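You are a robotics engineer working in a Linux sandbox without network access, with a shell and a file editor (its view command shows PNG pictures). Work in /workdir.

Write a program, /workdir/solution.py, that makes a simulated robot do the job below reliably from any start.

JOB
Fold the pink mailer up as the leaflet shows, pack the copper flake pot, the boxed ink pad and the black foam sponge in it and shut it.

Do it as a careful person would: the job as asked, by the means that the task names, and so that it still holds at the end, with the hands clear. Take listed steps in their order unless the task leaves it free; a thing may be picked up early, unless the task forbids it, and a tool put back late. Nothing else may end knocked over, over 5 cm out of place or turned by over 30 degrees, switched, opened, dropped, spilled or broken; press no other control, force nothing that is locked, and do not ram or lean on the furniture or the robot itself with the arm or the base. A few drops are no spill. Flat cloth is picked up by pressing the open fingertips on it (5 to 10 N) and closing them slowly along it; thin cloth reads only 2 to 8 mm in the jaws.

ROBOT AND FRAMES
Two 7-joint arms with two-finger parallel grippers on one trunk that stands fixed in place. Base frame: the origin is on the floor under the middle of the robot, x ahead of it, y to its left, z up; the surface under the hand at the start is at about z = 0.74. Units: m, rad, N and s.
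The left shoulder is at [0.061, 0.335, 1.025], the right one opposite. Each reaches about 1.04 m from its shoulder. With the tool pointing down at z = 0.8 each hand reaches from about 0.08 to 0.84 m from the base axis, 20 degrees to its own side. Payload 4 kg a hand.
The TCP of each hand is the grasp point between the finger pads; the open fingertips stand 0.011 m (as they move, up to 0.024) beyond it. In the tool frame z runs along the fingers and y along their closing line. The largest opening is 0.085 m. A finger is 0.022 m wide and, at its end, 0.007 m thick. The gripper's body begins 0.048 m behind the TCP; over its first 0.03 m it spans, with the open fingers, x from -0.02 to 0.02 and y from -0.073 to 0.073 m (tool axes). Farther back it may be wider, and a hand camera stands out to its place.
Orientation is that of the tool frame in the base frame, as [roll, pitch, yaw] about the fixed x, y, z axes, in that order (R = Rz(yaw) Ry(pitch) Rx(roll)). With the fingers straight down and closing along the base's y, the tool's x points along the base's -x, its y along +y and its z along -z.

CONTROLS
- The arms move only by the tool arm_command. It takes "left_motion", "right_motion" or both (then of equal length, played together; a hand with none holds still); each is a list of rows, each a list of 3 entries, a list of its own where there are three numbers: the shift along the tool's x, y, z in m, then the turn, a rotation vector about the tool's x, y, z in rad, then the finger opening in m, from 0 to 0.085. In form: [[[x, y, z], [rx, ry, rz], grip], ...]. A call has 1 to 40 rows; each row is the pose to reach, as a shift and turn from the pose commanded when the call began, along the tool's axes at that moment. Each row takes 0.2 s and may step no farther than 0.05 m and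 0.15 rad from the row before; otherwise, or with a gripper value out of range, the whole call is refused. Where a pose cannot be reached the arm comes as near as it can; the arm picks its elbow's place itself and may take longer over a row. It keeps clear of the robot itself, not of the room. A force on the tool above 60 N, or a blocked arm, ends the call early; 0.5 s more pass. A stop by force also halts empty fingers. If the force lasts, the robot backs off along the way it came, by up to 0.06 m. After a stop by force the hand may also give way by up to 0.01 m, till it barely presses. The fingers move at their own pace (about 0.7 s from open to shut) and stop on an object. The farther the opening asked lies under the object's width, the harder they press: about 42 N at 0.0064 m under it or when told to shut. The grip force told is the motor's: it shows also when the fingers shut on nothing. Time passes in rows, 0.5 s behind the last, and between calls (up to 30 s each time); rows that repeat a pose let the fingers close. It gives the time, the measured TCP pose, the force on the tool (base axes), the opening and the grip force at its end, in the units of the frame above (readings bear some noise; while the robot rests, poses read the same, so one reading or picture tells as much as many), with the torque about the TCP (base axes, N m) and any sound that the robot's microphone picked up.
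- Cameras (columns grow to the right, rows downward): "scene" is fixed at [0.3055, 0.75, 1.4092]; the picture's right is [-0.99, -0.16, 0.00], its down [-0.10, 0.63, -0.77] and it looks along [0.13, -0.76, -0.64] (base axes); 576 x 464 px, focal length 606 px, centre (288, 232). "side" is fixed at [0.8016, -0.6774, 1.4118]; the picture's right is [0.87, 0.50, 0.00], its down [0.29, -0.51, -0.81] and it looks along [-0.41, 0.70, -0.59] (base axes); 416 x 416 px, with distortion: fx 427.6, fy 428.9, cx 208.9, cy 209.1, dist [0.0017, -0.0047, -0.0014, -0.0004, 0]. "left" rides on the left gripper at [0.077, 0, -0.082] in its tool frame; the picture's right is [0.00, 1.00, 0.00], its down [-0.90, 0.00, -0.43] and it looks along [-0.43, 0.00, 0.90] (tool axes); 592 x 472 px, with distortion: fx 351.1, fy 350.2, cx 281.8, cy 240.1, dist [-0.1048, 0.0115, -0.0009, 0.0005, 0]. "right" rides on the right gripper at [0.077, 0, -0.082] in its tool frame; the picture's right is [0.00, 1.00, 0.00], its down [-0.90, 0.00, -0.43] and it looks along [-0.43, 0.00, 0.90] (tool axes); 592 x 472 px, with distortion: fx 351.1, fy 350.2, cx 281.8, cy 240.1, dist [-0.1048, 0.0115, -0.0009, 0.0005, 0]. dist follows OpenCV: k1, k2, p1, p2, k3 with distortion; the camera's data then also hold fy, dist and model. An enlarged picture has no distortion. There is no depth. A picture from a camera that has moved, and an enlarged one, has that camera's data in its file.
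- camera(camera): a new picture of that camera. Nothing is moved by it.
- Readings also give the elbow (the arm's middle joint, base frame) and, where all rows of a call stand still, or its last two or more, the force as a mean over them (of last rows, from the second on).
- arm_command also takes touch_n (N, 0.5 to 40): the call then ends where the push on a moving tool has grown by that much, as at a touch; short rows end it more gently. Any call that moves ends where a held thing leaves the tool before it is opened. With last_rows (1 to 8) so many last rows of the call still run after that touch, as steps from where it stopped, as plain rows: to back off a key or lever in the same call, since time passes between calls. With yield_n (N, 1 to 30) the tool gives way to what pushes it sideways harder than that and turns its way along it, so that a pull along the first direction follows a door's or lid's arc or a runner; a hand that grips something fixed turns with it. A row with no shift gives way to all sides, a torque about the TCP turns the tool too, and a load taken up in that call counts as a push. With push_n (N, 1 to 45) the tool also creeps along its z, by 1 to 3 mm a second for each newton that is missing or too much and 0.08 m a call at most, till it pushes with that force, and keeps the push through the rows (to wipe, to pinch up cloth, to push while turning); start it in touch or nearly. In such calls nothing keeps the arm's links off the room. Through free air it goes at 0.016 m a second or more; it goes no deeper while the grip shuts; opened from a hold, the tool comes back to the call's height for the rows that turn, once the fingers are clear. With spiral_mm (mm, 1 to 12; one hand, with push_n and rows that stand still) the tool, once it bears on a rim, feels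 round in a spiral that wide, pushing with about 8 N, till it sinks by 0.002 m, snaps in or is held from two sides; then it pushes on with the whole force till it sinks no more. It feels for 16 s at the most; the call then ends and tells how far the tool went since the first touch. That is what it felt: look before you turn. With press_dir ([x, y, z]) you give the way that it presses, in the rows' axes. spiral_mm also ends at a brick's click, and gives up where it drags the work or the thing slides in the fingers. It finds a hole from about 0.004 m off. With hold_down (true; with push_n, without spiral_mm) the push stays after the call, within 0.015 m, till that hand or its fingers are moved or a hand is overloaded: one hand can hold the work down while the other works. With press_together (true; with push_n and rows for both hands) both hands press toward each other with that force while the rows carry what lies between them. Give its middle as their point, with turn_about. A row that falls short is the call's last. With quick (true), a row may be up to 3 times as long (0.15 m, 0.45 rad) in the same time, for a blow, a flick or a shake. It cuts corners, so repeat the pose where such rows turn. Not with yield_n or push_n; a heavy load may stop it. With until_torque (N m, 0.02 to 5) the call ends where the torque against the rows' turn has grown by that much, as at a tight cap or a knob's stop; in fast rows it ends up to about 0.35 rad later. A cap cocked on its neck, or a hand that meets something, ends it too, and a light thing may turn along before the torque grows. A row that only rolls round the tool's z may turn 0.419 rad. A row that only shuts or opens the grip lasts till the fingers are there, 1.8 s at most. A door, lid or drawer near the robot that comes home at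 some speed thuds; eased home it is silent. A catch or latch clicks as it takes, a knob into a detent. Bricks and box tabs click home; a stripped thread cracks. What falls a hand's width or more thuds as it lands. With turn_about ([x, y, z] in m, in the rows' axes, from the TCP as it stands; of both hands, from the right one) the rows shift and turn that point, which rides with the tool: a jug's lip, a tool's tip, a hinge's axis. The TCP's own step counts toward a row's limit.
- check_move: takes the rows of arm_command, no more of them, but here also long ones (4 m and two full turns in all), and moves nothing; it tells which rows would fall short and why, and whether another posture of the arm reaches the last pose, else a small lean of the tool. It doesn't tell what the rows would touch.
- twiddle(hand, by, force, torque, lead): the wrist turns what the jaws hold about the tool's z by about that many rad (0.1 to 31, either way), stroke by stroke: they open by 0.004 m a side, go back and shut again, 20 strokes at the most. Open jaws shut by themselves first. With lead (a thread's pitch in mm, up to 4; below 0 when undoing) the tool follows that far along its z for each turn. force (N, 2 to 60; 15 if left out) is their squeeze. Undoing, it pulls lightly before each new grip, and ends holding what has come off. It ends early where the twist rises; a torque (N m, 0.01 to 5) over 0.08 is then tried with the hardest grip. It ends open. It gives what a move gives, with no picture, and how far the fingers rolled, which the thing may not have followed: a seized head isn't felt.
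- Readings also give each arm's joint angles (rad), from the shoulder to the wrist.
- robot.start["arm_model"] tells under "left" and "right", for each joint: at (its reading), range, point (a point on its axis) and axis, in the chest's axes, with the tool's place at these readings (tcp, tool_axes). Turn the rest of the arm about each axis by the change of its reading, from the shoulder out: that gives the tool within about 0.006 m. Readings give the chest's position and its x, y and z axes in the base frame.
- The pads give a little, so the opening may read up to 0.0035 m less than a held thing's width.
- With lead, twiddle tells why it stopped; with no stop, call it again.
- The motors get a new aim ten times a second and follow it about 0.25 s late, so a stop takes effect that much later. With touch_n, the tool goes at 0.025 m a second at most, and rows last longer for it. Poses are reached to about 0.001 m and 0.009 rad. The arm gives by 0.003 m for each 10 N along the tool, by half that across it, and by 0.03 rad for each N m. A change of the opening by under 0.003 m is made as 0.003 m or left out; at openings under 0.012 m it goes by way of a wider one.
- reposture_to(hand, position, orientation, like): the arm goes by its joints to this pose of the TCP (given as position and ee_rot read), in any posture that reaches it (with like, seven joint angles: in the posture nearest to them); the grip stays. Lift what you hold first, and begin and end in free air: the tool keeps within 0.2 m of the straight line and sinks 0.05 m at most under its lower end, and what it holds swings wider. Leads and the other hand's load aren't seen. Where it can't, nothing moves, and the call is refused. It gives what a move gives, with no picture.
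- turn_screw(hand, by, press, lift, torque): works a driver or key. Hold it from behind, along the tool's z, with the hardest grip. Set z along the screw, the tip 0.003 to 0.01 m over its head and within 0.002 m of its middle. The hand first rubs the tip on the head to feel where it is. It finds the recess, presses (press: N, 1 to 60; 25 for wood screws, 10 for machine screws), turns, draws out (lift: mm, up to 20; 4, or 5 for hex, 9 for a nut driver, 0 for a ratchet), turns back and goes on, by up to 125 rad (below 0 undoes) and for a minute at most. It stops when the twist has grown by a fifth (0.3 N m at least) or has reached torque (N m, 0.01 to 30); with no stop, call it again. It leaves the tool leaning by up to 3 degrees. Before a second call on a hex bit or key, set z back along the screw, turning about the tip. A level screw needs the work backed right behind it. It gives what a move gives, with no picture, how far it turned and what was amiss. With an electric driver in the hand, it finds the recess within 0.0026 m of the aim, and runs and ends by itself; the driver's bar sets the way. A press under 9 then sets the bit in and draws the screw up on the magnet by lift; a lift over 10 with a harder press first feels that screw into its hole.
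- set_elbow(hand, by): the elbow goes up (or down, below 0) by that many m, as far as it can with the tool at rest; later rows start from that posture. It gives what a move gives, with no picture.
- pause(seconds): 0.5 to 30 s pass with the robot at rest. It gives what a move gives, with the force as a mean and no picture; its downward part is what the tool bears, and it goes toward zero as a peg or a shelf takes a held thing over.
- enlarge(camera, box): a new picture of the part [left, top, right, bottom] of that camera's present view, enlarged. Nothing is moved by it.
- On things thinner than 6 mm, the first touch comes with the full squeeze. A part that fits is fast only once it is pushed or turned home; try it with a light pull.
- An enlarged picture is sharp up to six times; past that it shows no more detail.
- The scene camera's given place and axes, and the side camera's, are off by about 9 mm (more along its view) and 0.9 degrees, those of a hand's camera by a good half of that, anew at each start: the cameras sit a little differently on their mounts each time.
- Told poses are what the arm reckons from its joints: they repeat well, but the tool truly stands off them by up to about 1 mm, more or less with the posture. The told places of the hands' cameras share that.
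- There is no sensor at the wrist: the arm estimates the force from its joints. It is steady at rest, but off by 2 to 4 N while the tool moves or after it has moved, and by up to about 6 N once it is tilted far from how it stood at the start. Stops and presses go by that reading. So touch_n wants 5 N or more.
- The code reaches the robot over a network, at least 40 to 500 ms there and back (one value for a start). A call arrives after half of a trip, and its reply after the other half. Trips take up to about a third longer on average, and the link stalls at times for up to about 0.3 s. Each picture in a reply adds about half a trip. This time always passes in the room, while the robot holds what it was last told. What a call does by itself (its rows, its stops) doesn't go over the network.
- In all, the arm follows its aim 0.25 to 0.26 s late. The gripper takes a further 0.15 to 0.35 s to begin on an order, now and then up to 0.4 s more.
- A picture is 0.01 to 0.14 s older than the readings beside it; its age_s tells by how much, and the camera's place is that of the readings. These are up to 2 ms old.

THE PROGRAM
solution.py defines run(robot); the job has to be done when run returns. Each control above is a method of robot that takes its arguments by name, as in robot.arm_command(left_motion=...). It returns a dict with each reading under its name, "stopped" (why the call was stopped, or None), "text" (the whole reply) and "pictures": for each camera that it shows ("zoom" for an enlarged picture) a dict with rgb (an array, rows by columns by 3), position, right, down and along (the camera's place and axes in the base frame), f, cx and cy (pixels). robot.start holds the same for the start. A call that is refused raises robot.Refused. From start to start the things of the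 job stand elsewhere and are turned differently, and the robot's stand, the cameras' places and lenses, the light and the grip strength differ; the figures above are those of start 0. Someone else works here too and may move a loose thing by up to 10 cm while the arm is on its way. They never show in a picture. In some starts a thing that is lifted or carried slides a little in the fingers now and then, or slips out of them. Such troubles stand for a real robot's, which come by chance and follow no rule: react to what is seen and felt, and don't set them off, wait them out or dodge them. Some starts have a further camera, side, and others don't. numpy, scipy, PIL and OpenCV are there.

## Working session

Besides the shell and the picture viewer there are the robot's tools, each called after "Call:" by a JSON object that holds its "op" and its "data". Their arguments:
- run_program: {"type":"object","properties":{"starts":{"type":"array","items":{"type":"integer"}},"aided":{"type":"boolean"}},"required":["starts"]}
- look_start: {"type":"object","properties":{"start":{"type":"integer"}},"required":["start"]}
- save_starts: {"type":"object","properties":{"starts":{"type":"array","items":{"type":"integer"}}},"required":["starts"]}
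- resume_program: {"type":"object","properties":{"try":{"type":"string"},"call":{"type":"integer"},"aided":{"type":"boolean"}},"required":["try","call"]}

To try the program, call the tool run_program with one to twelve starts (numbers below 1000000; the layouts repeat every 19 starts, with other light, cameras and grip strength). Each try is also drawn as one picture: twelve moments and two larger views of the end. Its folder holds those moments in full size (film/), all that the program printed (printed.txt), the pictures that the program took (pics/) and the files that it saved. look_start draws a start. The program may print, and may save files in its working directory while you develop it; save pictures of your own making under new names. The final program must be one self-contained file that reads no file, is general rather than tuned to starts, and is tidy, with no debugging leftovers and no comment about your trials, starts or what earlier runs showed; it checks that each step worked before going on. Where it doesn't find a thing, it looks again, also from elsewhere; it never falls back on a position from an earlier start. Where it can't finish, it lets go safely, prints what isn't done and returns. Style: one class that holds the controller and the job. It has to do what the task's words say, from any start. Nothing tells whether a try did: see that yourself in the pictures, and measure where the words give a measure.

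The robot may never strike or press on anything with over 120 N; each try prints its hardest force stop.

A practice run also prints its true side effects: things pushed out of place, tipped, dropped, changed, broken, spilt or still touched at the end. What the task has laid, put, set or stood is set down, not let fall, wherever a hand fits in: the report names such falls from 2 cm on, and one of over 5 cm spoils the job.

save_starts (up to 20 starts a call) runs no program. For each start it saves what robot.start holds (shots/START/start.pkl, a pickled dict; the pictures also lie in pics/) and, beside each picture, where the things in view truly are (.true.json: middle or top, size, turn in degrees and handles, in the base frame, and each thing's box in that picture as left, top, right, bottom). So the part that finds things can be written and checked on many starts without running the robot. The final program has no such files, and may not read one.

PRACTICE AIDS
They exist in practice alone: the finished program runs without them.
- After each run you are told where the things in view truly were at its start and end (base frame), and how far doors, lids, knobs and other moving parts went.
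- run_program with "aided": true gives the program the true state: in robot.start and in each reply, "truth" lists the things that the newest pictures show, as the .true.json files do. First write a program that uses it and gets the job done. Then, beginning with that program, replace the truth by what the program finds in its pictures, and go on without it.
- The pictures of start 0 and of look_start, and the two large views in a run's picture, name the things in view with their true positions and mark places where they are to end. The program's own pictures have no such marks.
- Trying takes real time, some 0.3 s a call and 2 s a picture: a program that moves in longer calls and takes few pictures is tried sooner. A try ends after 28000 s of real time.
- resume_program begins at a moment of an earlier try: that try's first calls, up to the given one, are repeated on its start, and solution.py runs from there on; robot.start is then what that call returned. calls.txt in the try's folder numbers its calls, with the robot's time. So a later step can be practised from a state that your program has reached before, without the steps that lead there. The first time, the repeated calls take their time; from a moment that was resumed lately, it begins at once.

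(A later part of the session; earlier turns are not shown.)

Call:
{"op": "run_program", "data": {"starts": [112,113,114,115,116,117,118,2401,35082,77777,420013,901234]}}

```text
start 112: the program ran to its end; ended at 988 s after 398 calls; force stops 0; side effects: none; picture: runs/074_start112/film.png
truly, at the start (base frame, m): pink mailer middle [0.572, -0.017, 0.741], turned -31.0 degrees; copper flake pot middle [0.463, 0.262, 0.756], turned -11.0 degrees; pink mailer inside top [0.575, -0.014, 0.743], turned -31.0 degrees; boxed ink pad middle [0.509, -0.276, 0.751], turned 86.0 degrees; black foam sponge middle [0.573, -0.272, 0.749]; pink mailer left back ear middle [0.518, 0.116, 0.741], turned to 0.0 degrees (shut 90.0, open 0.0); pink mailer left lid wing middle [0.572, 0.187, 0.741], turned to 0.0 degrees (shut 90.0, open 0.0); pink mailer left wall top middle [0.435, 0.065, 0.741], turned to 0.0 degrees (shut 90.0, open 0.0); pink mailer left outer wall middle [0.465, 0.047, 0.741], turned to -0.0 degrees (shut 90.0, open 0.0); pink mailer left inner wall middle [0.406, 0.082, 0.741], turned to 0.0 degrees (shut 90.0, open 0.0); pink mailer back wall middle [0.618, 0.059, 0.741], turned to -0.0 degrees (shut 90.0, open 0.0); pink mailer lid middle [0.662, 0.133, 0.741], turned to -0.0 degrees (shut 90.0, open 0.0); pink mailer tuck flap middle [0.704, 0.204, 0.741], turned to -0.0 degrees (shut 90.0, open 0.0); pink mailer front wall middle [0.528, -0.092, 0.741], turned to 0.0 degrees (shut 90.0, open 0.0); pink mailer left front ear middle [0.429, -0.033, 0.741], turned to -0.0 degrees (shut 90.0, open 0.0); pink mailer right front ear middle [0.627, -0.15, 0.741], turned to -0.0 degrees (shut 90.0, open 0.0)
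truly, at the end (base frame, m): pink mailer middle [0.501, 0.006, 0.741], turned -88.0 degrees; copper flake pot middle [0.523, 0.031, 0.759], turned -84.0 degrees; pink mailer inside top [0.505, 0.006, 0.743], turned -88.0 degrees; boxed ink pad middle [0.474, 0.017, 0.754], turned -177.0 degrees; black foam sponge middle [0.526, -0.023, 0.752]; pink mailer left wall top middle [0.497, 0.096, 0.804], turned to 93.5 degrees (shut 90.0, open 0.0); pink mailer right wall top middle [0.504, -0.084, 0.804], turned to 92.5 degrees (shut 90.0, open 0.0); pink mailer left front ear middle [0.465, 0.095, 0.772], turned to 89.5 degrees (shut 90.0, open 0.0); pink mailer left outer wall middle [0.497, 0.1, 0.773], turned to 89.6 degrees (shut 90.0, open 0.0); pink mailer left inner wall middle [0.497, 0.093, 0.773], turned to 85.8 degrees (shut 90.0, open 0.0); pink mailer left lid wing middle [0.499, 0.086, 0.781], turned to 96.5 degrees (shut 90.0, open 0.0); pink mailer right front ear middle [0.473, -0.085, 0.772], turned to 89.5 degrees (shut 90.0, open 0.0); pink mailer left back ear middle [0.528, 0.098, 0.771], turned to 89.5 degrees (shut 90.0, open 0.0); pink mailer right outer wall middle [0.504, -0.087, 0.773], turned to 89.6 degrees (shut 90.0, open 0.0); pink mailer right inner wall middle [0.504, -0.08, 0.773], turned to 86.9 degrees (shut 90.0, open 0.0); pink mailer right lid wing middle [0.505, -0.073, 0.781], turned to 97.3 degrees (shut 90.0, open 0.0)
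truly, parts that move: pink mailer left back ear turns from 90 (shut) to 0 (open) degrees: 0 at the start, -1.3 to 172 on the way, 89.5 at the end; pink mailer left lid wing turns from 90 (shut) to 0 (open) degrees: 0 at the start, -0.2 to 172 on the way, 96.5 at the end; pink mailer left wall top turns from 90 (shut) to 0 (open) degrees: 0 at the start, 0 to 98.3 on the way, 93.5 at the end; pink mailer left outer wall turns from 90 (shut) to 0 (open) degrees: -0 at the start, -0 to 90.5 on the way, 89.6 at the end; pink mailer left inner wall turns from 90 (shut) to 0 (open) degrees: 0 at the start, 0 to 107.3 on the way, 85.8 at the end; pink mailer back wall turns from 90 (shut) to 0 (open) degrees: -0 at the start, -0 to 136.4 on the way, 90.4 at the end; pink mailer lid turns from 90 (shut) to 0 (open) degrees: -0 at the start, -2.4 to 90.5 on the way, 90.5 at the end; pink mailer tuck flap turns from 90 (shut) to 0 (open) degrees: -0 at the start, -0 to 112.4 on the way, 89.1 at the end
The mailer is folded, packed and shut.

start 113: the program ran to its end; ended at 1067 s after 427 calls; force stops 0; side effects: none; picture: runs/074_start113/film.png
truly, at the start (base frame, m): pink mailer middle [0.542, 0.072, 0.741], turned -30.0 degrees; copper flake pot middle [0.409, 0.39, 0.756], turned -69.0 degrees; pink mailer inside top [0.544, 0.075, 0.743], turned -30.0 degrees; boxed ink pad middle [0.438, -0.222, 0.751], turned -151.0 degrees; black foam sponge middle [0.565, -0.289, 0.749]; pink mailer left back ear middle [0.486, 0.204, 0.741], turned to 0.0 degrees (shut 90.0, open 0.0); pink mailer left lid wing middle [0.538, 0.276, 0.741], turned to 0.0 degrees (shut 90.0, open 0.0); pink mailer right front ear middle [0.598, -0.061, 0.741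], turned to -0.0 degrees (shut 90.0, open 0.0); pink mailer left wall top middle [0.403, 0.152, 0.741], turned to 0.0 degrees (shut 90.0, open 0.0); pink mailer left outer wall middle [0.433, 0.134, 0.741], turned to -0.0 degrees (shut 90.0, open 0.0); pink mailer left inner wall middle [0.374, 0.169, 0.741], turned to 0.0 degrees (shut 90.0, open 0.0); pink mailer front wall middle [0.498, -0.004, 0.741], turned to 0.0 degrees (shut 90.0, open 0.0); pink mailer back wall middle [0.586, 0.148, 0.741], turned to -0.0 degrees (shut 90.0, open 0.0); pink mailer lid middle [0.629, 0.223, 0.741], turned to -0.0 degrees (shut 90.0, open 0.0); pink mailer tuck flap middle [0.671, 0.294, 0.741], turned to -0.0 degrees (shut 90.0, open 0.0); pink mailer right outer wall middle [0.65, 0.009, 0.741], turned to -0.0 degrees (shut 90.0, open 0.0)
truly, at the end (base frame, m): pink mailer middle [0.496, 0.003, 0.741], turned -89.0 degrees; copper flake pot middle [0.52, 0.027, 0.759], turned -85.0 degrees; pink mailer inside top [0.5, 0.003, 0.743], turned -89.0 degrees; boxed ink pad middle [0.469, 0.013, 0.754], turned -89.0 degrees; black foam sponge middle [0.52, -0.029, 0.752]; pink mailer left wall top middle [0.495, 0.093, 0.804], turned to 92.9 degrees (shut 90.0, open 0.0); pink mailer right wall top middle [0.497, -0.087, 0.805], turned to 89.9 degrees (shut 90.0, open 0.0); pink mailer left front ear middle [0.463, 0.093, 0.772], turned to 89.5 degrees (shut 90.0, open 0.0); pink mailer left outer wall middle [0.495, 0.097, 0.773], turned to 89.6 degrees (shut 90.0, open 0.0); pink mailer right front ear middle [0.465, -0.087, 0.772], turned to 89.5 degrees (shut 90.0, open 0.0); pink mailer right outer wall middle [0.497, -0.09, 0.773], turned to 89.6 degrees (shut 90.0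, open 0.0); pink mailer left inner wall middle [0.495, 0.09, 0.773], turned to 86.4 degrees (shut 90.0, open 0.0); pink mailer left lid wing middle [0.495, 0.082, 0.781], turned to 97.2 degrees (shut 90.0, open 0.0); pink mailer right inner wall middle [0.497, -0.083, 0.774], turned to 89.4 degrees (shut 90.0, open 0.0); pink mailer right lid wing middle [0.497, -0.076, 0.781], turned to 97.1 degrees (shut 90.0, open 0.0); pink mailer left back ear middle [0.526, 0.094, 0.771], turned to 89.5 degrees (shut 90.0, open 0.0)
truly, parts that move: pink mailer left back ear turns from 90 (shut) to 0 (open) degrees: 0 at the start, -1.3 to 172 on the way, 89.5 at the end; pink mailer left lid wing turns from 90 (shut) to 0 (open) degrees: 0 at the start, -0.2 to 172 on the way, 97.2 at the end; pink mailer right front ear turns from 90 (shut) to 0 (open) degrees: -0 at the start, -35.9 to 172 on the way, 89.5 at the end; pink mailer left wall top turns from 90 (shut) to 0 (open) degrees: 0 at the start, 0 to 98.5 on the way, 92.9 at the end; pink mailer left outer wall turns from 90 (shut) to 0 (open) degrees: -0 at the start, -0 to 90.4 on the way, 89.6 at the end; pink mailer left inner wall turns from 90 (shut) to 0 (open) degrees: 0 at the start, 0 to 106.9 on the way, 86.4 at the end; pink mailer front wall turns from 90 (shut) to 0 (open) degrees: 0 at the start, 0 to 150.6 on the way, 89.2 at the end; pink mailer back wall turns from 90 (shut) to 0 (open) degrees: -0 at the start, -0.4 to 136.3 on the way, 91.1 at the end
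While trying to clear room round the blank: the fingers missed the boxed ink pad
The mailer is folded, packed and shut.

start 114: the program ran to its end; ended at 1106 s after 507 calls; force stops 1, the hardest at 60 N; side effects: none; picture: runs/074_start114/film.png
truly, at the start (base frame, m): pink mailer middle [0.384, -0.021, 0.741], turned -110.0 degrees; copper flake pot middle [0.349, 0.314, 0.756], turned 162.0 degrees; pink mailer inside top [0.388, -0.022, 0.743], turned -110.0 degrees; boxed ink pad middle [0.294, -0.332, 0.751], turned 137.0 degrees; black foam sponge middle [0.456, -0.274, 0.749]; pink mailer left back ear middle [0.505, 0.058, 0.741], turned to 0.0 degrees (shut 90.0, open 0.0); pink mailer left inner wall middle [0.451, 0.162, 0.741], turned to 0.0 degrees (shut 90.0, open 0.0); pink mailer left wall top middle [0.439, 0.13, 0.741], turned to 0.0 degrees (shut 90.0, open 0.0); pink mailer left outer wall middle [0.427, 0.097, 0.741], turned to -0.0 degrees (shut 90.0, open 0.0); pink mailer left lid wing middle [0.584, 0.018, 0.741], turned to 0.0 degrees (shut 90.0, open 0.0); pink mailer right lid wing middle [0.512, -0.179, 0.741], turned to 0.0 degrees (shut 90.0, open 0.0); pink mailer back wall middle [0.467, -0.051, 0.741], turned to -0.0 degrees (shut 90.0, open 0.0); pink mailer left front ear middle [0.342, 0.117, 0.741], turned to -0.0 degrees (shut 90.0, open 0.0); pink mailer right back ear middle [0.426, -0.158, 0.741], turned to 0.0 degrees (shut 90.0, open 0.0); pink mailer lid middle [0.548, -0.08, 0.741], turned to -0.0 degrees (shut 90.0, open 0.0); pink mailer tuck flap middle [0.626, -0.109, 0.741], turned to -0.0 degrees (shut 90.0, open 0.0)
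truly, at the end (base frame, m): pink mailer middle [0.495, 0.0, 0.741], turned -90.0 degrees; copper flake pot middle [0.522, 0.023, 0.759], turned 91.0 degrees; pink mailer inside top [0.499, 0.0, 0.743], turned -90.0 degrees; boxed ink pad middle [0.37, -0.343, 0.757], turned -13.0 degrees; black foam sponge middle [0.517, -0.032, 0.752]; pink mailer right lid wing middle [0.55, -0.105, 0.86], turned to -0.7 degrees (shut 90.0, open 0.0); pink mailer left lid wing middle [0.55, 0.105, 0.86], turned to -0.2 degrees (shut 90.0, open 0.0); pink mailer left wall top middle [0.495, 0.09, 0.805], turned to 89.1 degrees (shut 90.0, open 0.0); pink mailer right wall top middle [0.495, -0.09, 0.804], turned to 92.7 degrees (shut 90.0, open 0.0); pink mailer left front ear middle [0.463, 0.09, 0.772], turned to 89.5 degrees (shut 90.0, open 0.0); pink mailer right front ear middle [0.463, -0.09, 0.772], turned to 89.5 degrees (shut 90.0, open 0.0); pink mailer left outer wall middle [0.495, 0.094, 0.773], turned to 89.6 degrees (shut 90.0, open 0.0); pink mailer right outer wall middle [0.495, -0.093, 0.773], turned to 89.6 degrees (shut 90.0, open 0.0); pink mailer left inner wall middle [0.495, 0.086, 0.774], turned to 90.2 degrees (shut 90.0, open 0.0); pink mailer right inner wall middle [0.495, -0.086, 0.773], turned to 86.6 degrees (shut 90.0, open 0.0); pink mailer right back ear middle [0.526, -0.09, 0.771], turned to 89.5 degrees (shut 90.0, open 0.0)
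truly, parts that move: pink mailer left back ear turns from 90 (shut) to 0 (open) degrees: 0 at the start, -1.3 to 172 on the way, 89.5 at the end; pink mailer left inner wall turns from 90 (shut) to 0 (open) degrees: 0 at the start, 0 to 108.8 on the way, 90.2 at the end; pink mailer left wall top turns from 90 (shut) to 0 (open) degrees: 0 at the start, 0 to 98.9 on the way, 89.1 at the end; pink mailer left outer wall turns from 90 (shut) to 0 (open) degrees: -0 at the start, -0 to 90.4 on the way, 89.6 at the end; pink mailer left lid wing turns from 90 (shut) to 0 (open) degrees: 0 at the start, -0.2 to 0.7 on the way, -0.2 at the end; pink mailer right lid wing turns from 90 (shut) to 0 (open) degrees: 0 at the start, -0.9 to 1.4 on the way, -0.7 at the end; pink mailer back wall turns from 90 (shut) to 0 (open) degrees: -0 at the start, -0 to 136.4 on the way, 90.7 at the end; pink mailer left front ear turns from 90 (shut) to 0 (open) degrees: -0 at the start, -38 to 172 on the way, 89.5 at the end
While trying to raise the front wall: stopped in row 8 (right hand): the force on the tool passed its limit at 60 N (the readings are from after the stop); the commanded pose is now the measured one
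While trying to pack the boxed ink pad: stopped in row 8 (right hand): the held thing left the tool; the commanded pose is now the measured one
While trying to pack the boxed ink pad: not found: boxed ink pad
While trying to pack the boxed ink pad: not found: boxed ink pad
While trying to pack the boxed ink pad: not found: boxed ink pad
Stopped: could not pack the boxed ink pad. Not done: pack the boxed ink pad; fold the tuck flap and the right wing; fold the left wing; shut the lid

start 115: the program ran to its end; ended at 896 s after 444 calls; force stops 0; side effects: none; picture: runs/074_start115/film.png
truly, at the start (base frame, m): pink mailer middle [0.463, 0.064, 0.741], turned -85.0 degrees; copper flake pot middle [0.45, 0.391, 0.756], turned -172.0 degrees; pink mailer inside top [0.467, 0.065, 0.743], turned -85.0 degrees; boxed ink pad middle [0.396, -0.232, 0.751], turned 68.0 degrees; black foam sponge middle [0.531, -0.199, 0.749]; pink mailer left inner wall middle [0.447, 0.258, 0.741], turned to 0.0 degrees (shut 90.0, open 0.0); pink mailer left wall top middle [0.45, 0.224, 0.741], turned to 0.0 degrees (shut 90.0, open 0.0); pink mailer left outer wall middle [0.452, 0.189, 0.741], turned to -0.0 degrees (shut 90.0, open 0.0); pink mailer right inner wall middle [0.479, -0.129, 0.741], turned to 0.0 degrees (shut 90.0, open 0.0); pink mailer left back ear middle [0.54, 0.186, 0.741], turned to 0.0 degrees (shut 90.0, open 0.0); pink mailer right wall top middle [0.476, -0.095, 0.741], turned to 0.0 degrees (shut 90.0, open 0.0); pink mailer left front ear middle [0.367, 0.172, 0.741], turned to -0.0 degrees (shut 90.0, open 0.0); pink mailer right outer wall middle [0.474, -0.06, 0.741], turned to -0.0 degrees (shut 90.0, open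 0.0); pink mailer left lid wing middle [0.628, 0.184, 0.741], turned to 0.0 degrees (shut 90.0, open 0.0); pink mailer right back ear middle [0.559, -0.043, 0.741], turned to 0.0 degrees (shut 90.0, open 0.0); pink mailer right front ear middle [0.386, -0.057, 0.741], turned to -0.0 degrees (shut 90.0, open 0.0)
truly, at the end (base frame, m): pink mailer middle [0.501, 0.002, 0.741], turned -86.0 degrees; copper flake pot middle [0.52, 0.027, 0.759], turned 179.0 degrees; pink mailer inside top [0.505, 0.003, 0.743], turned -86.0 degrees; boxed ink pad middle [0.472, 0.013, 0.754], turned 93.0 degrees; pink mailer left wall top middle [0.495, 0.092, 0.804], turned to 92.2 degrees (shut 90.0, open 0.0); pink mailer right wall top middle [0.507, -0.088, 0.804], turned to 93.6 degrees (shut 90.0, open 0.0); pink mailer left front ear middle [0.464, 0.09, 0.772], turned to 89.5 degrees (shut 90.0, open 0.0); pink mailer left outer wall middle [0.495, 0.096, 0.773], turned to 89.6 degrees (shut 90.0, open 0.0); pink mailer left lid wing middle [0.496, 0.082, 0.783], turned to 95.2 degrees (shut 90.0, open 0.0); pink mailer left inner wall middle [0.496, 0.089, 0.773], turned to 87.2 degrees (shut 90.0, open 0.0); pink mailer right outer wall middle [0.507, -0.091, 0.773], turned to 89.6 degrees (shut 90.0, open 0.0); pink mailer right lid wing middle [0.507, -0.077, 0.783], turned to 95.4 degrees (shut 90.0, open 0.0); pink mailer left back ear middle [0.527, 0.094, 0.772], turned to 89.5 degrees (shut 90.0, open 0.0); pink mailer right inner wall middle [0.507, -0.084, 0.773], turned to 85.8 degrees (shut 90.0, open 0.0); pink mailer right back ear middle [0.538, -0.086, 0.772], turned to 89.5 degrees (shut 90.0, open 0.0); pink mailer lid middle [0.503, 0.002, 0.807],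 turned to 87.8 degrees (shut 90.0, open 0.0)
truly, parts that move: pink mailer left inner wall turns from 90 (shut) to 0 (open) degrees: 0 at the start, 0 to 107.5 on the way, 87.2 at the end; pink mailer left wall top turns from 90 (shut) to 0 (open) degrees: 0 at the start, 0 to 99 on the way, 92.2 at the end; pink mailer left outer wall turns from 90 (shut) to 0 (open) degrees: -0 at the start, -0 to 90.4 on the way, 89.6 at the end; pink mailer right inner wall turns from 90 (shut) to 0 (open) degrees: 0 at the start, 0 to 122 on the way, 85.8 at the end; pink mailer left back ear turns from 90 (shut) to 0 (open) degrees: 0 at the start, -1.3 to 172 on the way, 89.5 at the end; pink mailer right wall top turns from 90 (shut) to 0 (open) degrees: 0 at the start, 0 to 94.8 on the way, 93.6 at the end; pink mailer left front ear turns from 90 (shut) to 0 (open) degrees: -0 at the start, -34.9 to 172 on the way, 89.5 at the end; pink mailer right outer wall turns from 90 (shut) to 0 (open) degrees: -0 at the start, -0 to 94 on the way, 89.6 at the end
While trying to pack the copper flake pot: out of reach, approached as far as the arm can: row 1 (row 1: joint 4, 7 at its end (1 is at the shoulder); short by 0.008 m and 0.017 rad)
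The mailer is folded, packed and shut.

start 116: the program ran to its end; ended at 833 s after 419 calls; force stops 0; side effects: none; picture: runs/074_start116/film.png
truly, at the start (base frame, m): pink mailer middle [0.55, -0.003, 0.741], turned -101.0 degrees; copper flake pot middle [0.427, 0.214, 0.756], turned -142.0 degrees; pink mailer inside top [0.554, -0.004, 0.743], turned -101.0 degrees; boxed ink pad middle [0.495, -0.313, 0.751], turned -121.0 degrees; black foam sponge middle [0.571, -0.321, 0.749]; pink mailer left front ear middle [0.486, 0.126, 0.741], turned to -0.0 degrees (shut 90.0, open 0.0); pink mailer left wall top middle [0.58, 0.154, 0.741], turned to 0.0 degrees (shut 90.0, open 0.0); pink mailer left inner wall middle [0.586, 0.188, 0.741], turned to 0.0 degrees (shut 90.0, open 0.0); pink mailer left outer wall middle [0.573, 0.12, 0.741], turned to -0.0 degrees (shut 90.0, open 0.0); pink mailer left back ear middle [0.656, 0.094, 0.741], turned to 0.0 degrees (shut 90.0, open 0.0); pink mailer front wall middle [0.464, 0.014, 0.741], turned to 0.0 degrees (shut 90.0, open 0.0); pink mailer right inner wall middle [0.513, -0.194, 0.741], turned to 0.0 degrees (shut 90.0, open 0.0); pink mailer right wall top middle [0.52, -0.16, 0.741], turned to 0.0 degrees (shut 90.0, open 0.0); pink mailer right outer wall middle [0.526, -0.126, 0.741], turned to -0.0 degrees (shut 90.0, open 0.0); pink mailer back wall middle [0.636, -0.019, 0.741], turned to -0.0 degrees (shut 90.0, open 0.0); pink mailer right front ear middle [0.443, -0.1, 0.741], turned to -0.0 degrees (shut 90.0, open 0.0)
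truly, at the end (base frame, m): pink mailer middle [0.502, 0.006, 0.741], turned -88.0 degrees; copper flake pot middle [0.525, 0.03, 0.759], turned 180.0 degrees; boxed ink pad middle [0.474, 0.016, 0.754], turned -89.0 degrees; black foam sponge middle [0.532, -0.025, 0.752]; pink mailer left wall top middle [0.499, 0.096, 0.804], turned to 91.4 degrees (shut 90.0, open 0.0); pink mailer right wall top middle [0.505, -0.084, 0.804], turned to 93.3 degrees (shut 90.0, open 0.0); pink mailer left outer wall middle [0.499, 0.099, 0.773], turned to 89.6 degrees (shut 90.0, open 0.0); pink mailer left inner wall middle [0.499, 0.092, 0.773], turned to 88.0 degrees (shut 90.0, open 0.0); pink mailer left lid wing middle [0.499, 0.086, 0.781], turned to 95.2 degrees (shut 90.0, open 0.0); pink mailer right front ear middle [0.473, -0.085, 0.772], turned to 89.5 degrees (shut 90.0, open 0.0); pink mailer right outer wall middle [0.505, -0.088, 0.773], turned to 89.6 degrees (shut 90.0, open 0.0); pink mailer left back ear middle [0.53, 0.097, 0.771], turned to 89.5 degrees (shut 90.0, open 0.0); pink mailer right lid wing middle [0.505, -0.074, 0.781], turned to 94.8 degrees (shut 90.0, open 0.0); pink mailer right inner wall middle [0.505, -0.08, 0.773], turned to 86.0 degrees (shut 90.0, open 0.0); pink mailer right back ear middle [0.536, -0.083, 0.771], turned to 89.5 degrees (shut 90.0, open 0.0); pink mailer lid middle [0.502, 0.006, 0.804], turned to 89.6 degrees (shut 90.0, open 0.0)
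truly, parts that move: pink mailer left front ear turns from 90 (shut) to 0 (open) degrees: -0 at the start, -32.3 to 172 on the way, 89.5 at the end; pink mailer left wall top turns from 90 (shut) to 0 (open) degrees: 0 at the start, 0 to 99.5 on the way, 91.4 at the end; pink mailer left inner wall turns from 90 (shut) to 0 (open) degrees: 0 at the start, 0 to 107.8 on the way, 88 at the end; pink mailer left outer wall turns from 90 (shut) to 0 (open) degrees: -0 at the start, -0 to 90.4 on the way, 89.6 at the end; pink mailer left back ear turns from 90 (shut) to 0 (open) degrees: 0 at the start, -1.4 to 172 on the way, 89.5 at the end; pink mailer front wall turns from 90 (shut) to 0 (open) degrees: 0 at the start, 0 to 149.6 on the way, 89.2 at the end; pink mailer right inner wall turns from 90 (shut) to 0 (open) degrees: 0 at the start, 0 to 124 on the way, 86 at the end; pink mailer right wall top turns from 90 (shut) to 0 (open) degrees: 0 at the start, 0 to 94.7 on the way, 93.3 at the end
The mailer is folded, packed and shut.

start 117: the program ran to its end; ended at 889 s after 454 calls; force stops 0; side effects: none; picture: runs/074_start117/film.png
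truly, at the start (base frame, m): pink mailer middle [0.559, 0.118, 0.741], turned -58.0 degrees; copper flake pot middle [0.495, 0.442, 0.756], turned -146.0 degrees; pink mailer inside top [0.562, 0.12, 0.743], turned -58.0 degrees; boxed ink pad middle [0.51, -0.199, 0.751], turned 105.0 degrees; black foam sponge middle [0.592, -0.24, 0.749]; pink mailer left outer wall middle [0.493, 0.224, 0.741], turned to -0.0 degrees (shut 90.0, open 0.0); pink mailer left wall top middle [0.475, 0.254, 0.741], turned to 0.0 degrees (shut 90.0, open 0.0); pink mailer left inner wall middle [0.457, 0.283, 0.741], turned to 0.0 degrees (shut 90.0, open 0.0); pink mailer left back ear middle [0.572, 0.261, 0.741], turned to 0.0 degrees (shut 90.0, open 0.0); pink mailer left front ear middle [0.425, 0.17, 0.741], turned to -0.0 degrees (shut 90.0, open 0.0); pink mailer back wall middle [0.634, 0.164, 0.741], turned to -0.0 degrees (shut 90.0, open 0.0); pink mailer front wall middle [0.484, 0.072, 0.741], turned to 0.0 degrees (shut 90.0, open 0.0); pink mailer left lid wing middle [0.652, 0.299, 0.741], turned to 0.0 degrees (shut 90.0, open 0.0); pink mailer lid middle [0.707, 0.21, 0.741], turned to -0.0 degrees (shut 90.0, open 0.0); pink mailer right front ear middle [0.545, -0.025, 0.741], turned to -0.0 degrees (shut 90.0, open 0.0); pink mailer right outer wall middle [0.624, 0.012, 0.741], turned to -0.0 degrees (shut 90.0, open 0.0)
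truly, at the end (base frame, m): pink mailer middle [0.498, 0.006, 0.741], turned -89.0 degrees; copper flake pot middle [0.523, 0.03, 0.759], turned -180.0 degrees; pink mailer inside top [0.502, 0.006, 0.743], turned -89.0 degrees; boxed ink pad middle [0.471, 0.017, 0.754], turned -178.0 degrees; black foam sponge middle [0.523, -0.026, 0.752]; pink mailer left wall top middle [0.496, 0.096, 0.804], turned to 92.6 degrees (shut 90.0, open 0.0); pink mailer right wall top middle [0.499, -0.085, 0.805], turned to 90.2 degrees (shut 90.0, open 0.0); pink mailer left front ear middle [0.465, 0.095, 0.772], turned to 89.5 degrees (shut 90.0, open 0.0); pink mailer left outer wall middle [0.496, 0.099, 0.773], turned to 89.6 degrees (shut 90.0, open 0.0); pink mailer left lid wing middle [0.497, 0.085, 0.781], turned to 95.2 degrees (shut 90.0, open 0.0); pink mailer left inner wall middle [0.496, 0.092, 0.773], turned to 86.7 degrees (shut 90.0, open 0.0); pink mailer right front ear middle [0.467, -0.085, 0.772], turned to 89.5 degrees (shut 90.0, open 0.0); pink mailer right outer wall middle [0.499, -0.088, 0.773], turned to 89.6 degrees (shut 90.0, open 0.0); pink mailer left back ear middle [0.527, 0.096, 0.771], turned to 89.5 degrees (shut 90.0, open 0.0); pink mailer right inner wall middle [0.499, -0.081, 0.774], turned to 89.2 degrees (shut 90.0, open 0.0); pink mailer right lid wing middle [0.499, -0.074, 0.781], turned to 95.1 degrees (shut 90.0, open 0.0)
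truly, parts that move: pink mailer left outer wall turns from 90 (shut) to 0 (open) degrees: -0 at the start, -0 to 90.4 on the way, 89.6 at the end; pink mailer left wall top turns from 90 (shut) to 0 (open) degrees: 0 at the start, 0 to 99.5 on the way, 92.6 at the end; pink mailer left inner wall turns from 90 (shut) to 0 (open) degrees: 0 at the start, 0 to 107.8 on the way, 86.7 at the end; pink mailer left back ear turns from 90 (shut) to 0 (open) degrees: 0 at the start, -1.3 to 172 on the way, 89.5 at the end; pink mailer left front ear turns from 90 (shut) to 0 (open) degrees: -0 at the start, -33.9 to 172 on the way, 89.5 at the end; pink mailer back wall turns from 90 (shut) to 0 (open) degrees: -0 at the start, -0 to 136.4 on the way, 91.1 at the end; pink mailer front wall turns from 90 (shut) to 0 (open) degrees: 0 at the start, 0 to 150 on the way, 89.2 at the end; pink mailer left lid wing turns from 90 (shut) to 0 (open) degrees: 0 at the start, -2.7 to 172 on the way, 95.2 at the end
While trying to clear room round the blank: stopped in row 9 (right hand): the held thing left the tool; the commanded pose is now the measured one
The mailer is folded, packed and shut.

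start 118: the program ran to its end; ended at 867 s after 414 calls; force stops 0; side effects: none; picture: runs/074_start118/film.png
truly, at the start (base frame, m): pink mailer middle [0.545, -0.068, 0.741], turned -105.0 degrees; copper flake pot middle [0.484, 0.289, 0.756], turned 171.0 degrees; pink mailer inside top [0.548, -0.069, 0.743], turned -105.0 degrees; boxed ink pad middle [0.432, -0.32, 0.751], turned -36.0 degrees; black foam sponge middle [0.615, -0.355, 0.749]; pink mailer left front ear middle [0.49, 0.065, 0.741], turned to -0.0 degrees (shut 90.0, open 0.0); pink mailer right inner wall middle [0.496, -0.256, 0.741], turned to 0.0 degrees (shut 90.0, open 0.0); pink mailer right wall top middle [0.504, -0.223, 0.741], turned to 0.0 degrees (shut 90.0, open 0.0); pink mailer right outer wall middle [0.513, -0.189, 0.741], turned to -0.0 degrees (shut 90.0, open 0.0); pink mailer left outer wall middle [0.576, 0.053, 0.741], turned to -0.0 degrees (shut 90.0, open 0.0); pink mailer left wall top middle [0.585, 0.086, 0.741], turned to 0.0 degrees (shut 90.0, open 0.0); pink mailer right front ear middle [0.432, -0.158, 0.741], turned to -0.0 degrees (shut 90.0, open 0.0); pink mailer front wall middle [0.46, -0.046, 0.741], turned to 0.0 degrees (shut 90.0, open 0.0); pink mailer left inner wall middle [0.593, 0.119, 0.741], turned to 0.0 degrees (shut 90.0, open 0.0); pink mailer right back ear middle [0.6, -0.202, 0.741], turned to 0.0 degrees (shut 90.0, open 0.0); pink mailer left back ear middle [0.657, 0.021, 0.741], turned to 0.0 degrees (shut 90.0, open 0.0)
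truly, at the end (base frame, m): pink mailer middle [0.496, 0.004, 0.741], turned -90.0 degrees; copper flake pot middle [0.519, 0.027, 0.759], turned 93.0 degrees; pink mailer inside top [0.5, 0.004, 0.743], turned -90.0 degrees; boxed ink pad middle [0.469, 0.015, 0.754], turned 1.0 degrees; black foam sponge middle [0.519, -0.027, 0.752]; pink mailer left wall top middle [0.495, 0.094, 0.804], turned to 91.5 degrees (shut 90.0, open 0.0); pink mailer right wall top middle [0.496, -0.086, 0.804], turned to 93.5 degrees (shut 90.0, open 0.0); pink mailer left front ear middle [0.464, 0.094, 0.772], turned to 89.5 degrees (shut 90.0, open 0.0); pink mailer left outer wall middle [0.495, 0.097, 0.773], turned to 89.6 degrees (shut 90.0, open 0.0); pink mailer right front ear middle [0.464, -0.087, 0.772], turned to 89.5 degrees (shut 90.0, open 0.0); pink mailer left inner wall middle [0.495, 0.09, 0.773], turned to 87.8 degrees (shut 90.0, open 0.0); pink mailer right outer wall middle [0.496, -0.09, 0.773], turned to 89.6 degrees (shut 90.0, open 0.0); pink mailer left lid wing middle [0.496, 0.083, 0.78], turned to 95.7 degrees (shut 90.0, open 0.0); pink mailer right inner wall middle [0.496, -0.083, 0.773], turned to 85.8 degrees (shut 90.0, open 0.0); pink mailer right lid wing middle [0.497, -0.076, 0.78], turned to 95.4 degrees (shut 90.0, open 0.0); pink mailer left back ear middle [0.526, 0.094, 0.771], turned to 89.5 degrees (shut 90.0, open 0.0)
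truly, parts that move: pink mailer left front ear turns from 90 (shut) to 0 (open) degrees: -0 at the start, -36.1 to 172 on the way, 89.5 at the end; pink mailer right inner wall turns from 90 (shut) to 0 (open) degrees: 0 at the start, 0 to 120.9 on the way, 85.8 at the end; pink mailer right wall top turns from 90 (shut) to 0 (open) degrees: 0 at the start, 0 to 94.9 on the way, 93.5 at the end; pink mailer right outer wall turns from 90 (shut) to 0 (open) degrees: -0 at the start, -0 to 93.6 on the way, 89.6 at the end; pink mailer left outer wall turns from 90 (shut) to 0 (open) degrees: -0 at the start, -0.3 to 90.4 on the way, 89.6 at the end; pink mailer left wall top turns from 90 (shut) to 0 (open) degrees: 0 at the start, 0 to 98.5 on the way, 91.5 at the end; pink mailer right front ear turns from 90 (shut) to 0 (open) degrees: -0 at the start, -36.1 to 172 on the way, 89.5 at the end; pink mailer front wall turns from 90 (shut) to 0 (open) degrees: 0 at the start, 0 to 150.7 on the way, 89.3 at the end
The mailer is folded, packed and shut.

start 2401: the program ran to its end; ended at 868 s after 424 calls; force stops 0; side effects: none; picture: runs/074_start2401/film.png
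truly, at the start (base frame, m): pink mailer middle [0.531, -0.001, 0.741], turned 111.0 degrees; copper flake pot middle [0.393, 0.274, 0.756], turned -165.0 degrees; pink mailer inside top [0.528, -0.002, 0.743], turned 111.0 degrees; boxed ink pad middle [0.404, -0.306, 0.751], turned -76.0 degrees; black foam sponge middle [0.489, -0.265, 0.749]; pink mailer right wall top middle [0.475, 0.149, 0.741], turned to 0.0 degrees (shut 90.0, open 0.0); pink mailer right inner wall middle [0.463, 0.181, 0.741], turned to 0.0 degrees (shut 90.0, open 0.0); pink mailer right outer wall middle [0.487, 0.116, 0.741], turned to -0.0 degrees (shut 90.0, open 0.0); pink mailer right back ear middle [0.41, 0.076, 0.741], turned to 0.0 degrees (shut 90.0, open 0.0); pink mailer left lid wing middle [0.405, -0.161, 0.741], turned to 0.0 degrees (shut 90.0, open 0.0); pink mailer left back ear middle [0.491, -0.139, 0.741], turned to 0.0 degrees (shut 90.0, open 0.0); pink mailer right front ear middle [0.572, 0.137, 0.741], turned to -0.0 degrees (shut 90.0, open 0.0); pink mailer left inner wall middle [0.6, -0.182, 0.741], turned to 0.0 degrees (shut 90.0, open 0.0); pink mailer right lid wing middle [0.331, 0.036, 0.741], turned to 0.0 degrees (shut 90.0, open 0.0); pink mailer left wall top middle [0.588, -0.15, 0.741], turned to 0.0 degrees (shut 90.0, open 0.0); pink mailer back wall middle [0.449, -0.032, 0.741], turned to -0.0 degrees (shut 90.0, open 0.0)
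truly, at the end (base frame, m): pink mailer middle [0.503, 0.006, 0.741], turned -90.0 degrees; copper flake pot middle [0.524, 0.03, 0.759], turned 90.0 degrees; pink mailer inside top [0.507, 0.006, 0.743], turned -90.0 degrees; boxed ink pad middle [0.473, 0.017, 0.754], turned 0.0 degrees; black foam sponge middle [0.526, -0.026, 0.752]; pink mailer left wall top middle [0.502, 0.096, 0.804], turned to 92.8 degrees (shut 90.0, open 0.0); pink mailer right wall top middle [0.503, -0.084, 0.804], turned to 92.9 degrees (shut 90.0, open 0.0); pink mailer left front ear middle [0.47, 0.096, 0.772], turned to 89.5 degrees (shut 90.0, open 0.0); pink mailer left outer wall middle [0.502, 0.099, 0.773], turned to 89.6 degrees (shut 90.0, open 0.0); pink mailer left inner wall middle [0.502, 0.092, 0.773], turned to 86.6 degrees (shut 90.0, open 0.0); pink mailer left lid wing middle [0.503, 0.085, 0.781], turned to 96.7 degrees (shut 90.0, open 0.0); pink mailer right front ear middle [0.471, -0.085, 0.772], turned to 89.5 degrees (shut 90.0, open 0.0); pink mailer right outer wall middle [0.503, -0.088, 0.773], turned to 89.6 degrees (shut 90.0, open 0.0); pink mailer left back ear middle [0.533, 0.096, 0.772], turned to 89.5 degrees (shut 90.0, open 0.0); pink mailer right inner wall middle [0.503, -0.081, 0.773], turned to 86.4 degrees (shut 90.0, open 0.0); pink mailer right lid wing middle [0.504, -0.074, 0.781], turned to 95.2 degrees (shut 90.0, open 0.0)
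truly, parts that move: pink mailer right wall top turns from 90 (shut) to 0 (open) degrees: 0 at the start, 0 to 94.1 on the way, 92.9 at the end; pink mailer right inner wall turns from 90 (shut) to 0 (open) degrees: 0 at the start, 0 to 119.8 on the way, 86.4 at the end; pink mailer right outer wall turns from 90 (shut) to 0 (open) degrees: -0 at the start, -0 to 93.4 on the way, 89.6 at the end; pink mailer right back ear turns from 90 (shut) to 0 (open) degrees: 0 at the start, -0.7 to 172 on the way, 89.5 at the end; pink mailer left lid wing turns from 90 (shut) to 0 (open) degrees: 0 at the start, -0.7 to 172 on the way, 96.7 at the end; pink mailer left back ear turns from 90 (shut) to 0 (open) degrees: 0 at the start, -1.4 to 172 on the way, 89.5 at the end; pink mailer right front ear turns from 90 (shut) to 0 (open) degrees: -0 at the start, -38.4 to 172 on the way, 89.5 at the end; pink mailer left inner wall turns from 90 (shut) to 0 (open) degrees: 0 at the start, 0 to 109.3 on the way, 86.6 at the end
The mailer is folded, packed and shut.

start 35082: the program ran to its end; ended at 844 s after 404 calls; force stops 0; side effects: none; picture: runs/074_start35082/film.png
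truly, at the start (base frame, m): pink mailer middle [0.376, 0.015, 0.741], turned -89.0 degrees; copper flake pot middle [0.301, 0.36, 0.756], turned 168.0 degrees; pink mailer inside top [0.38, 0.015, 0.743], turned -89.0 degrees; boxed ink pad middle [0.312, -0.302, 0.751], turned -135.0 degrees; black foam sponge middle [0.442, -0.252, 0.749]; pink mailer left lid wing middle [0.548, 0.125, 0.741], turned to 0.0 degrees (shut 90.0, open 0.0); pink mailer left back ear middle [0.46, 0.132, 0.741], turned to 0.0 degrees (shut 90.0, open 0.0); pink mailer left wall top middle [0.372, 0.175, 0.741], turned to 0.0 degrees (shut 90.0, open 0.0); pink mailer left inner wall middle [0.371, 0.209, 0.741], turned to 0.0 degrees (shut 90.0, open 0.0); pink mailer left outer wall middle [0.373, 0.14, 0.741], turned to -0.0 degrees (shut 90.0, open 0.0); pink mailer lid middle [0.551, 0.02, 0.741], turned to -0.0 degrees (shut 90.0, open 0.0); pink mailer back wall middle [0.464, 0.017, 0.741], turned to -0.0 degrees (shut 90.0, open 0.0); pink mailer tuck flap middle [0.633, 0.022, 0.741], turned to -0.0 degrees (shut 90.0, open 0.0); pink mailer left front ear middle [0.287, 0.128, 0.741], turned to -0.0 degrees (shut 90.0, open 0.0); pink mailer right inner wall middle [0.381, -0.179, 0.741], turned to 0.0 degrees (shut 90.0, open 0.0); pink mailer right wall top middle [0.38, -0.145, 0.741], turned to 0.0 degrees (shut 90.0, open 0.0)
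truly, at the end (base frame, m): pink mailer middle [0.495, 0.003, 0.741], turned -90.0 degrees; copper flake pot middle [0.521, 0.026, 0.759], turned 92.0 degrees; pink mailer inside top [0.499, 0.003, 0.743], turned -90.0 degrees; boxed ink pad middle [0.47, 0.014, 0.754], turned -91.0 degrees; black foam sponge middle [0.518, -0.029, 0.752]; pink mailer left wall top middle [0.495, 0.093, 0.805], turned to 88.1 degrees (shut 90.0, open 0.0); pink mailer right wall top middle [0.495, -0.087, 0.804], turned to 93.5 degrees (shut 90.0, open 0.0); pink mailer left front ear middle [0.463, 0.093, 0.772], turned to 89.5 degrees (shut 90.0, open 0.0); pink mailer left outer wall middle [0.495, 0.097, 0.773], turned to 89.6 degrees (shut 90.0, open 0.0); pink mailer right front ear middle [0.463, -0.087, 0.772], turned to 89.5 degrees (shut 90.0, open 0.0); pink mailer right outer wall middle [0.495, -0.09, 0.773], turned to 89.6 degrees (shut 90.0, open 0.0); pink mailer left inner wall middle [0.495, 0.09, 0.774], turned to 91.2 degrees (shut 90.0, open 0.0); pink mailer left lid wing middle [0.495, 0.083, 0.78], turned to 95.7 degrees (shut 90.0, open 0.0); pink mailer right inner wall middle [0.495, -0.083, 0.773], turned to 85.8 degrees (shut 90.0, open 0.0); pink mailer right lid wing middle [0.496, -0.076, 0.78], turned to 95.7 degrees (shut 90.0, open 0.0); pink mailer left back ear middle [0.526, 0.093, 0.771], turned to 89.5 degrees (shut 90.0, open 0.0)
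truly, parts that move: pink mailer left lid wing turns from 90 (shut) to 0 (open) degrees: 0 at the start, -0.7 to 172 on the way, 95.7 at the end; pink mailer left back ear turns from 90 (shut) to 0 (open) degrees: 0 at the start, -1.3 to 172 on the way, 89.5 at the end; pink mailer left wall top turns from 90 (shut) to 0 (open) degrees: 0 at the start, 0 to 98.5 on the way, 88.1 at the end; pink mailer left inner wall turns from 90 (shut) to 0 (open) degrees: 0 at the start, 0 to 107.6 on the way, 91.2 at the end; pink mailer left outer wall turns from 90 (shut) to 0 (open) degrees: -0 at the start, -0.1 to 90.5 on the way, 89.6 at the end; pink mailer lid turns from 90 (shut) to 0 (open) degrees: -0 at the start, -3.1 to 89.9 on the way, 89.9 at the end; pink mailer back wall turns from 90 (shut) to 0 (open) degrees: -0 at the start, -0 to 136.6 on the way, 91.1 at the end; pink mailer tuck flap turns from 90 (shut) to 0 (open) degrees: -0 at the start, -0 to 107.1 on the way, 89.7 at the end
The mailer is folded, packed and shut.

start 77777: the program ran to its end; ended at 875 s after 445 calls; force stops 0; side effects: none; picture: runs/074_start77777/film.png
truly, at the start (base frame, m): pink mailer middle [0.35, -0.038, 0.741], turned -82.0 degrees; copper flake pot middle [0.37, 0.271, 0.756], turned -156.0 degrees; pink mailer inside top [0.354, -0.037, 0.743], turned -82.0 degrees; boxed ink pad middle [0.333, -0.406, 0.751], turned -105.0 degrees; black foam sponge middle [0.418, -0.358, 0.749]; pink mailer right inner wall middle [0.377, -0.23, 0.741], turned to 0.0 degrees (shut 90.0, open 0.0); pink mailer left back ear middle [0.419, 0.088, 0.741], turned to 0.0 degrees (shut 90.0, open 0.0); pink mailer left lid wing middle [0.508, 0.091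, 0.741], turned to 0.0 degrees (shut 90.0, open 0.0); pink mailer right wall top middle [0.372, -0.196, 0.741], turned to 0.0 degrees (shut 90.0, open 0.0); pink mailer right back ear middle [0.452, -0.14, 0.741], turned to 0.0 degrees (shut 90.0, open 0.0); pink mailer back wall middle [0.437, -0.026, 0.741], turned to -0.0 degrees (shut 90.0, open 0.0); pink mailer left outer wall middle [0.332, 0.086, 0.741], turned to -0.0 degrees (shut 90.0, open 0.0); pink mailer lid middle [0.523, -0.013, 0.741], turned to -0.0 degrees (shut 90.0, open 0.0); pink mailer left wall top middle [0.327, 0.12, 0.741], turned to 0.0 degrees (shut 90.0, open 0.0); pink mailer right lid wing middle [0.538, -0.118, 0.741], turned to 0.0 degrees (shut 90.0, open 0.0); pink mailer left inner wall middle [0.322, 0.154, 0.741], turned to 0.0 degrees (shut 90.0, open 0.0)
truly, at the end (base frame, m): pink mailer middle [0.497, 0.005, 0.741], turned -89.0 degrees; copper flake pot middle [0.52, 0.028, 0.759], turned -179.0 degrees; pink mailer inside top [0.501, 0.005, 0.743], turned -89.0 degrees; boxed ink pad middle [0.47, 0.016, 0.754], turned -89.0 degrees; black foam sponge middle [0.52, -0.026, 0.752]; pink mailer left wall top middle [0.496, 0.095, 0.804], turned to 92.7 degrees (shut 90.0, open 0.0); pink mailer right wall top middle [0.498, -0.085, 0.804], turned to 93.5 degrees (shut 90.0, open 0.0); pink mailer left front ear middle [0.464, 0.095, 0.772], turned to 89.5 degrees (shut 90.0, open 0.0); pink mailer left outer wall middle [0.496, 0.099, 0.773], turned to 89.6 degrees (shut 90.0, open 0.0); pink mailer left inner wall middle [0.496, 0.091, 0.773], turned to 86.7 degrees (shut 90.0, open 0.0); pink mailer left lid wing middle [0.497, 0.085, 0.78], turned to 94.9 degrees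 (shut 90.0, open 0.0); pink mailer right front ear middle [0.466, -0.085, 0.772], turned to 89.5 degrees (shut 90.0, open 0.0); pink mailer right outer wall middle [0.498, -0.088, 0.773], turned to 89.6 degrees (shut 90.0, open 0.0); pink mailer left back ear middle [0.527, 0.095, 0.771], turned to 89.5 degrees (shut 90.0, open 0.0); pink mailer right inner wall middle [0.498, -0.081, 0.773], turned to 85.8 degrees (shut 90.0, open 0.0); pink mailer right lid wing middle [0.499, -0.074, 0.78], turned to 96.3 degrees (shut 90.0, open 0.0)
truly, parts that move: pink mailer right inner wall turns from 90 (shut) to 0 (open) degrees: 0 at the start, 0 to 120.6 on the way, 85.8 at the end; pink mailer left back ear turns from 90 (shut) to 0 (open) degrees: 0 at the start, -1.4 to 172 on the way, 89.5 at the end; pink mailer left lid wing turns from 90 (shut) to 0 (open) degrees: 0 at the start, -1.5 to 172 on the way, 94.9 at the end; pink mailer right wall top turns from 90 (shut) to 0 (open) degrees: 0 at the start, 0 to 94.8 on the way, 93.5 at the end; pink mailer right back ear turns from 90 (shut) to 0 (open) degrees: 0 at the start, -0.3 to 172 on the way, 89.5 at the end; pink mailer back wall turns from 90 (shut) to 0 (open) degrees: -0 at the start, -0.2 to 136.1 on the way, 91.2 at the end; pink mailer left outer wall turns from 90 (shut) to 0 (open) degrees: -0 at the start, -0.1 to 90.4 on the way, 89.6 at the end; pink mailer lid turns from 90 (shut) to 0 (open) degrees: -0 at the start, -4 to 90.7 on the way, 90.7 at the end
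While trying to pack the copper flake pot: out of reach, approached as far as the arm can: row 1 (row 1: joint 4, 7 at its end (1 is at the shoulder); short by 0.029 m and 0.035 rad)
The mailer is folded, packed and shut.

start 420013: the program ran to its end; ended at 864 s after 433 calls; force stops 0; side effects: none; picture: runs/074_start420013/film.png
truly, at the start (base frame, m): pink mailer middle [0.542, 0.072, 0.741], turned -30.0 degrees; copper flake pot middle [0.409, 0.39, 0.756], turned -69.0 degrees; pink mailer inside top [0.544, 0.075, 0.743], turned -30.0 degrees; boxed ink pad middle [0.438, -0.222, 0.751], turned -151.0 degrees; black foam sponge middle [0.565, -0.289, 0.749]; pink mailer right front ear middle [0.598, -0.061, 0.741], turned to -0.0 degrees (shut 90.0, open 0.0); pink mailer left back ear middle [0.486, 0.204, 0.741], turned to 0.0 degrees (shut 90.0, open 0.0); pink mailer left lid wing middle [0.538, 0.276, 0.741], turned to 0.0 degrees (shut 90.0, open 0.0); pink mailer front wall middle [0.498, -0.004, 0.741], turned to 0.0 degrees (shut 90.0, open 0.0); pink mailer left outer wall middle [0.433, 0.134, 0.741], turned to -0.0 degrees (shut 90.0, open 0.0); pink mailer left wall top middle [0.403, 0.152, 0.741], turned to 0.0 degrees (shut 90.0, open 0.0); pink mailer left inner wall middle [0.374, 0.169, 0.741], turned to 0.0 degrees (shut 90.0, open 0.0); pink mailer back wall middle [0.586, 0.148, 0.741], turned to -0.0 degrees (shut 90.0, open 0.0); pink mailer lid middle [0.629, 0.223, 0.741], turned to -0.0 degrees (shut 90.0, open 0.0); pink mailer right outer wall middle [0.65, 0.009, 0.741], turned to -0.0 degrees (shut 90.0, open 0.0); pink mailer right wall top middle [0.68, -0.008, 0.741], turned to 0.0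 degrees (shut 90.0, open 0.0)
truly, at the end (base frame, m): pink mailer middle [0.502, 0.006, 0.741], turned -89.0 degrees; copper flake pot middle [0.527, 0.03, 0.759], turned -85.0 degrees; pink mailer inside top [0.506, 0.006, 0.743], turned -89.0 degrees; boxed ink pad middle [0.475, 0.019, 0.754], turned -89.0 degrees; black foam sponge middle [0.53, -0.024, 0.752]; pink mailer left wall top middle [0.501, 0.097, 0.804], turned to 91.9 degrees (shut 90.0, open 0.0); pink mailer right wall top middle [0.504, -0.084, 0.804], turned to 93.2 degrees (shut 90.0, open 0.0); pink mailer left front ear middle [0.469, 0.096, 0.772], turned to 89.5 degrees (shut 90.0, open 0.0); pink mailer left outer wall middle [0.5, 0.1, 0.773], turned to 89.6 degrees (shut 90.0, open 0.0); pink mailer left inner wall middle [0.501, 0.093, 0.773], turned to 87.4 degrees (shut 90.0, open 0.0); pink mailer left lid wing middle [0.502, 0.086, 0.78], turned to 95.0 degrees (shut 90.0, open 0.0); pink mailer right front ear middle [0.473, -0.084, 0.772], turned to 89.5 degrees (shut 90.0, open 0.0); pink mailer right outer wall middle [0.504, -0.087, 0.773], turned to 89.6 degrees (shut 90.0, open 0.0); pink mailer left back ear middle [0.532, 0.097, 0.771], turned to 89.5 degrees (shut 90.0, open 0.0); pink mailer right inner wall middle [0.504, -0.08, 0.773], turned to 86.1 degrees (shut 90.0, open 0.0); pink mailer right lid wing middle [0.505, -0.074, 0.78], turned to 94.3 degrees (shut 90.0, open 0.0)
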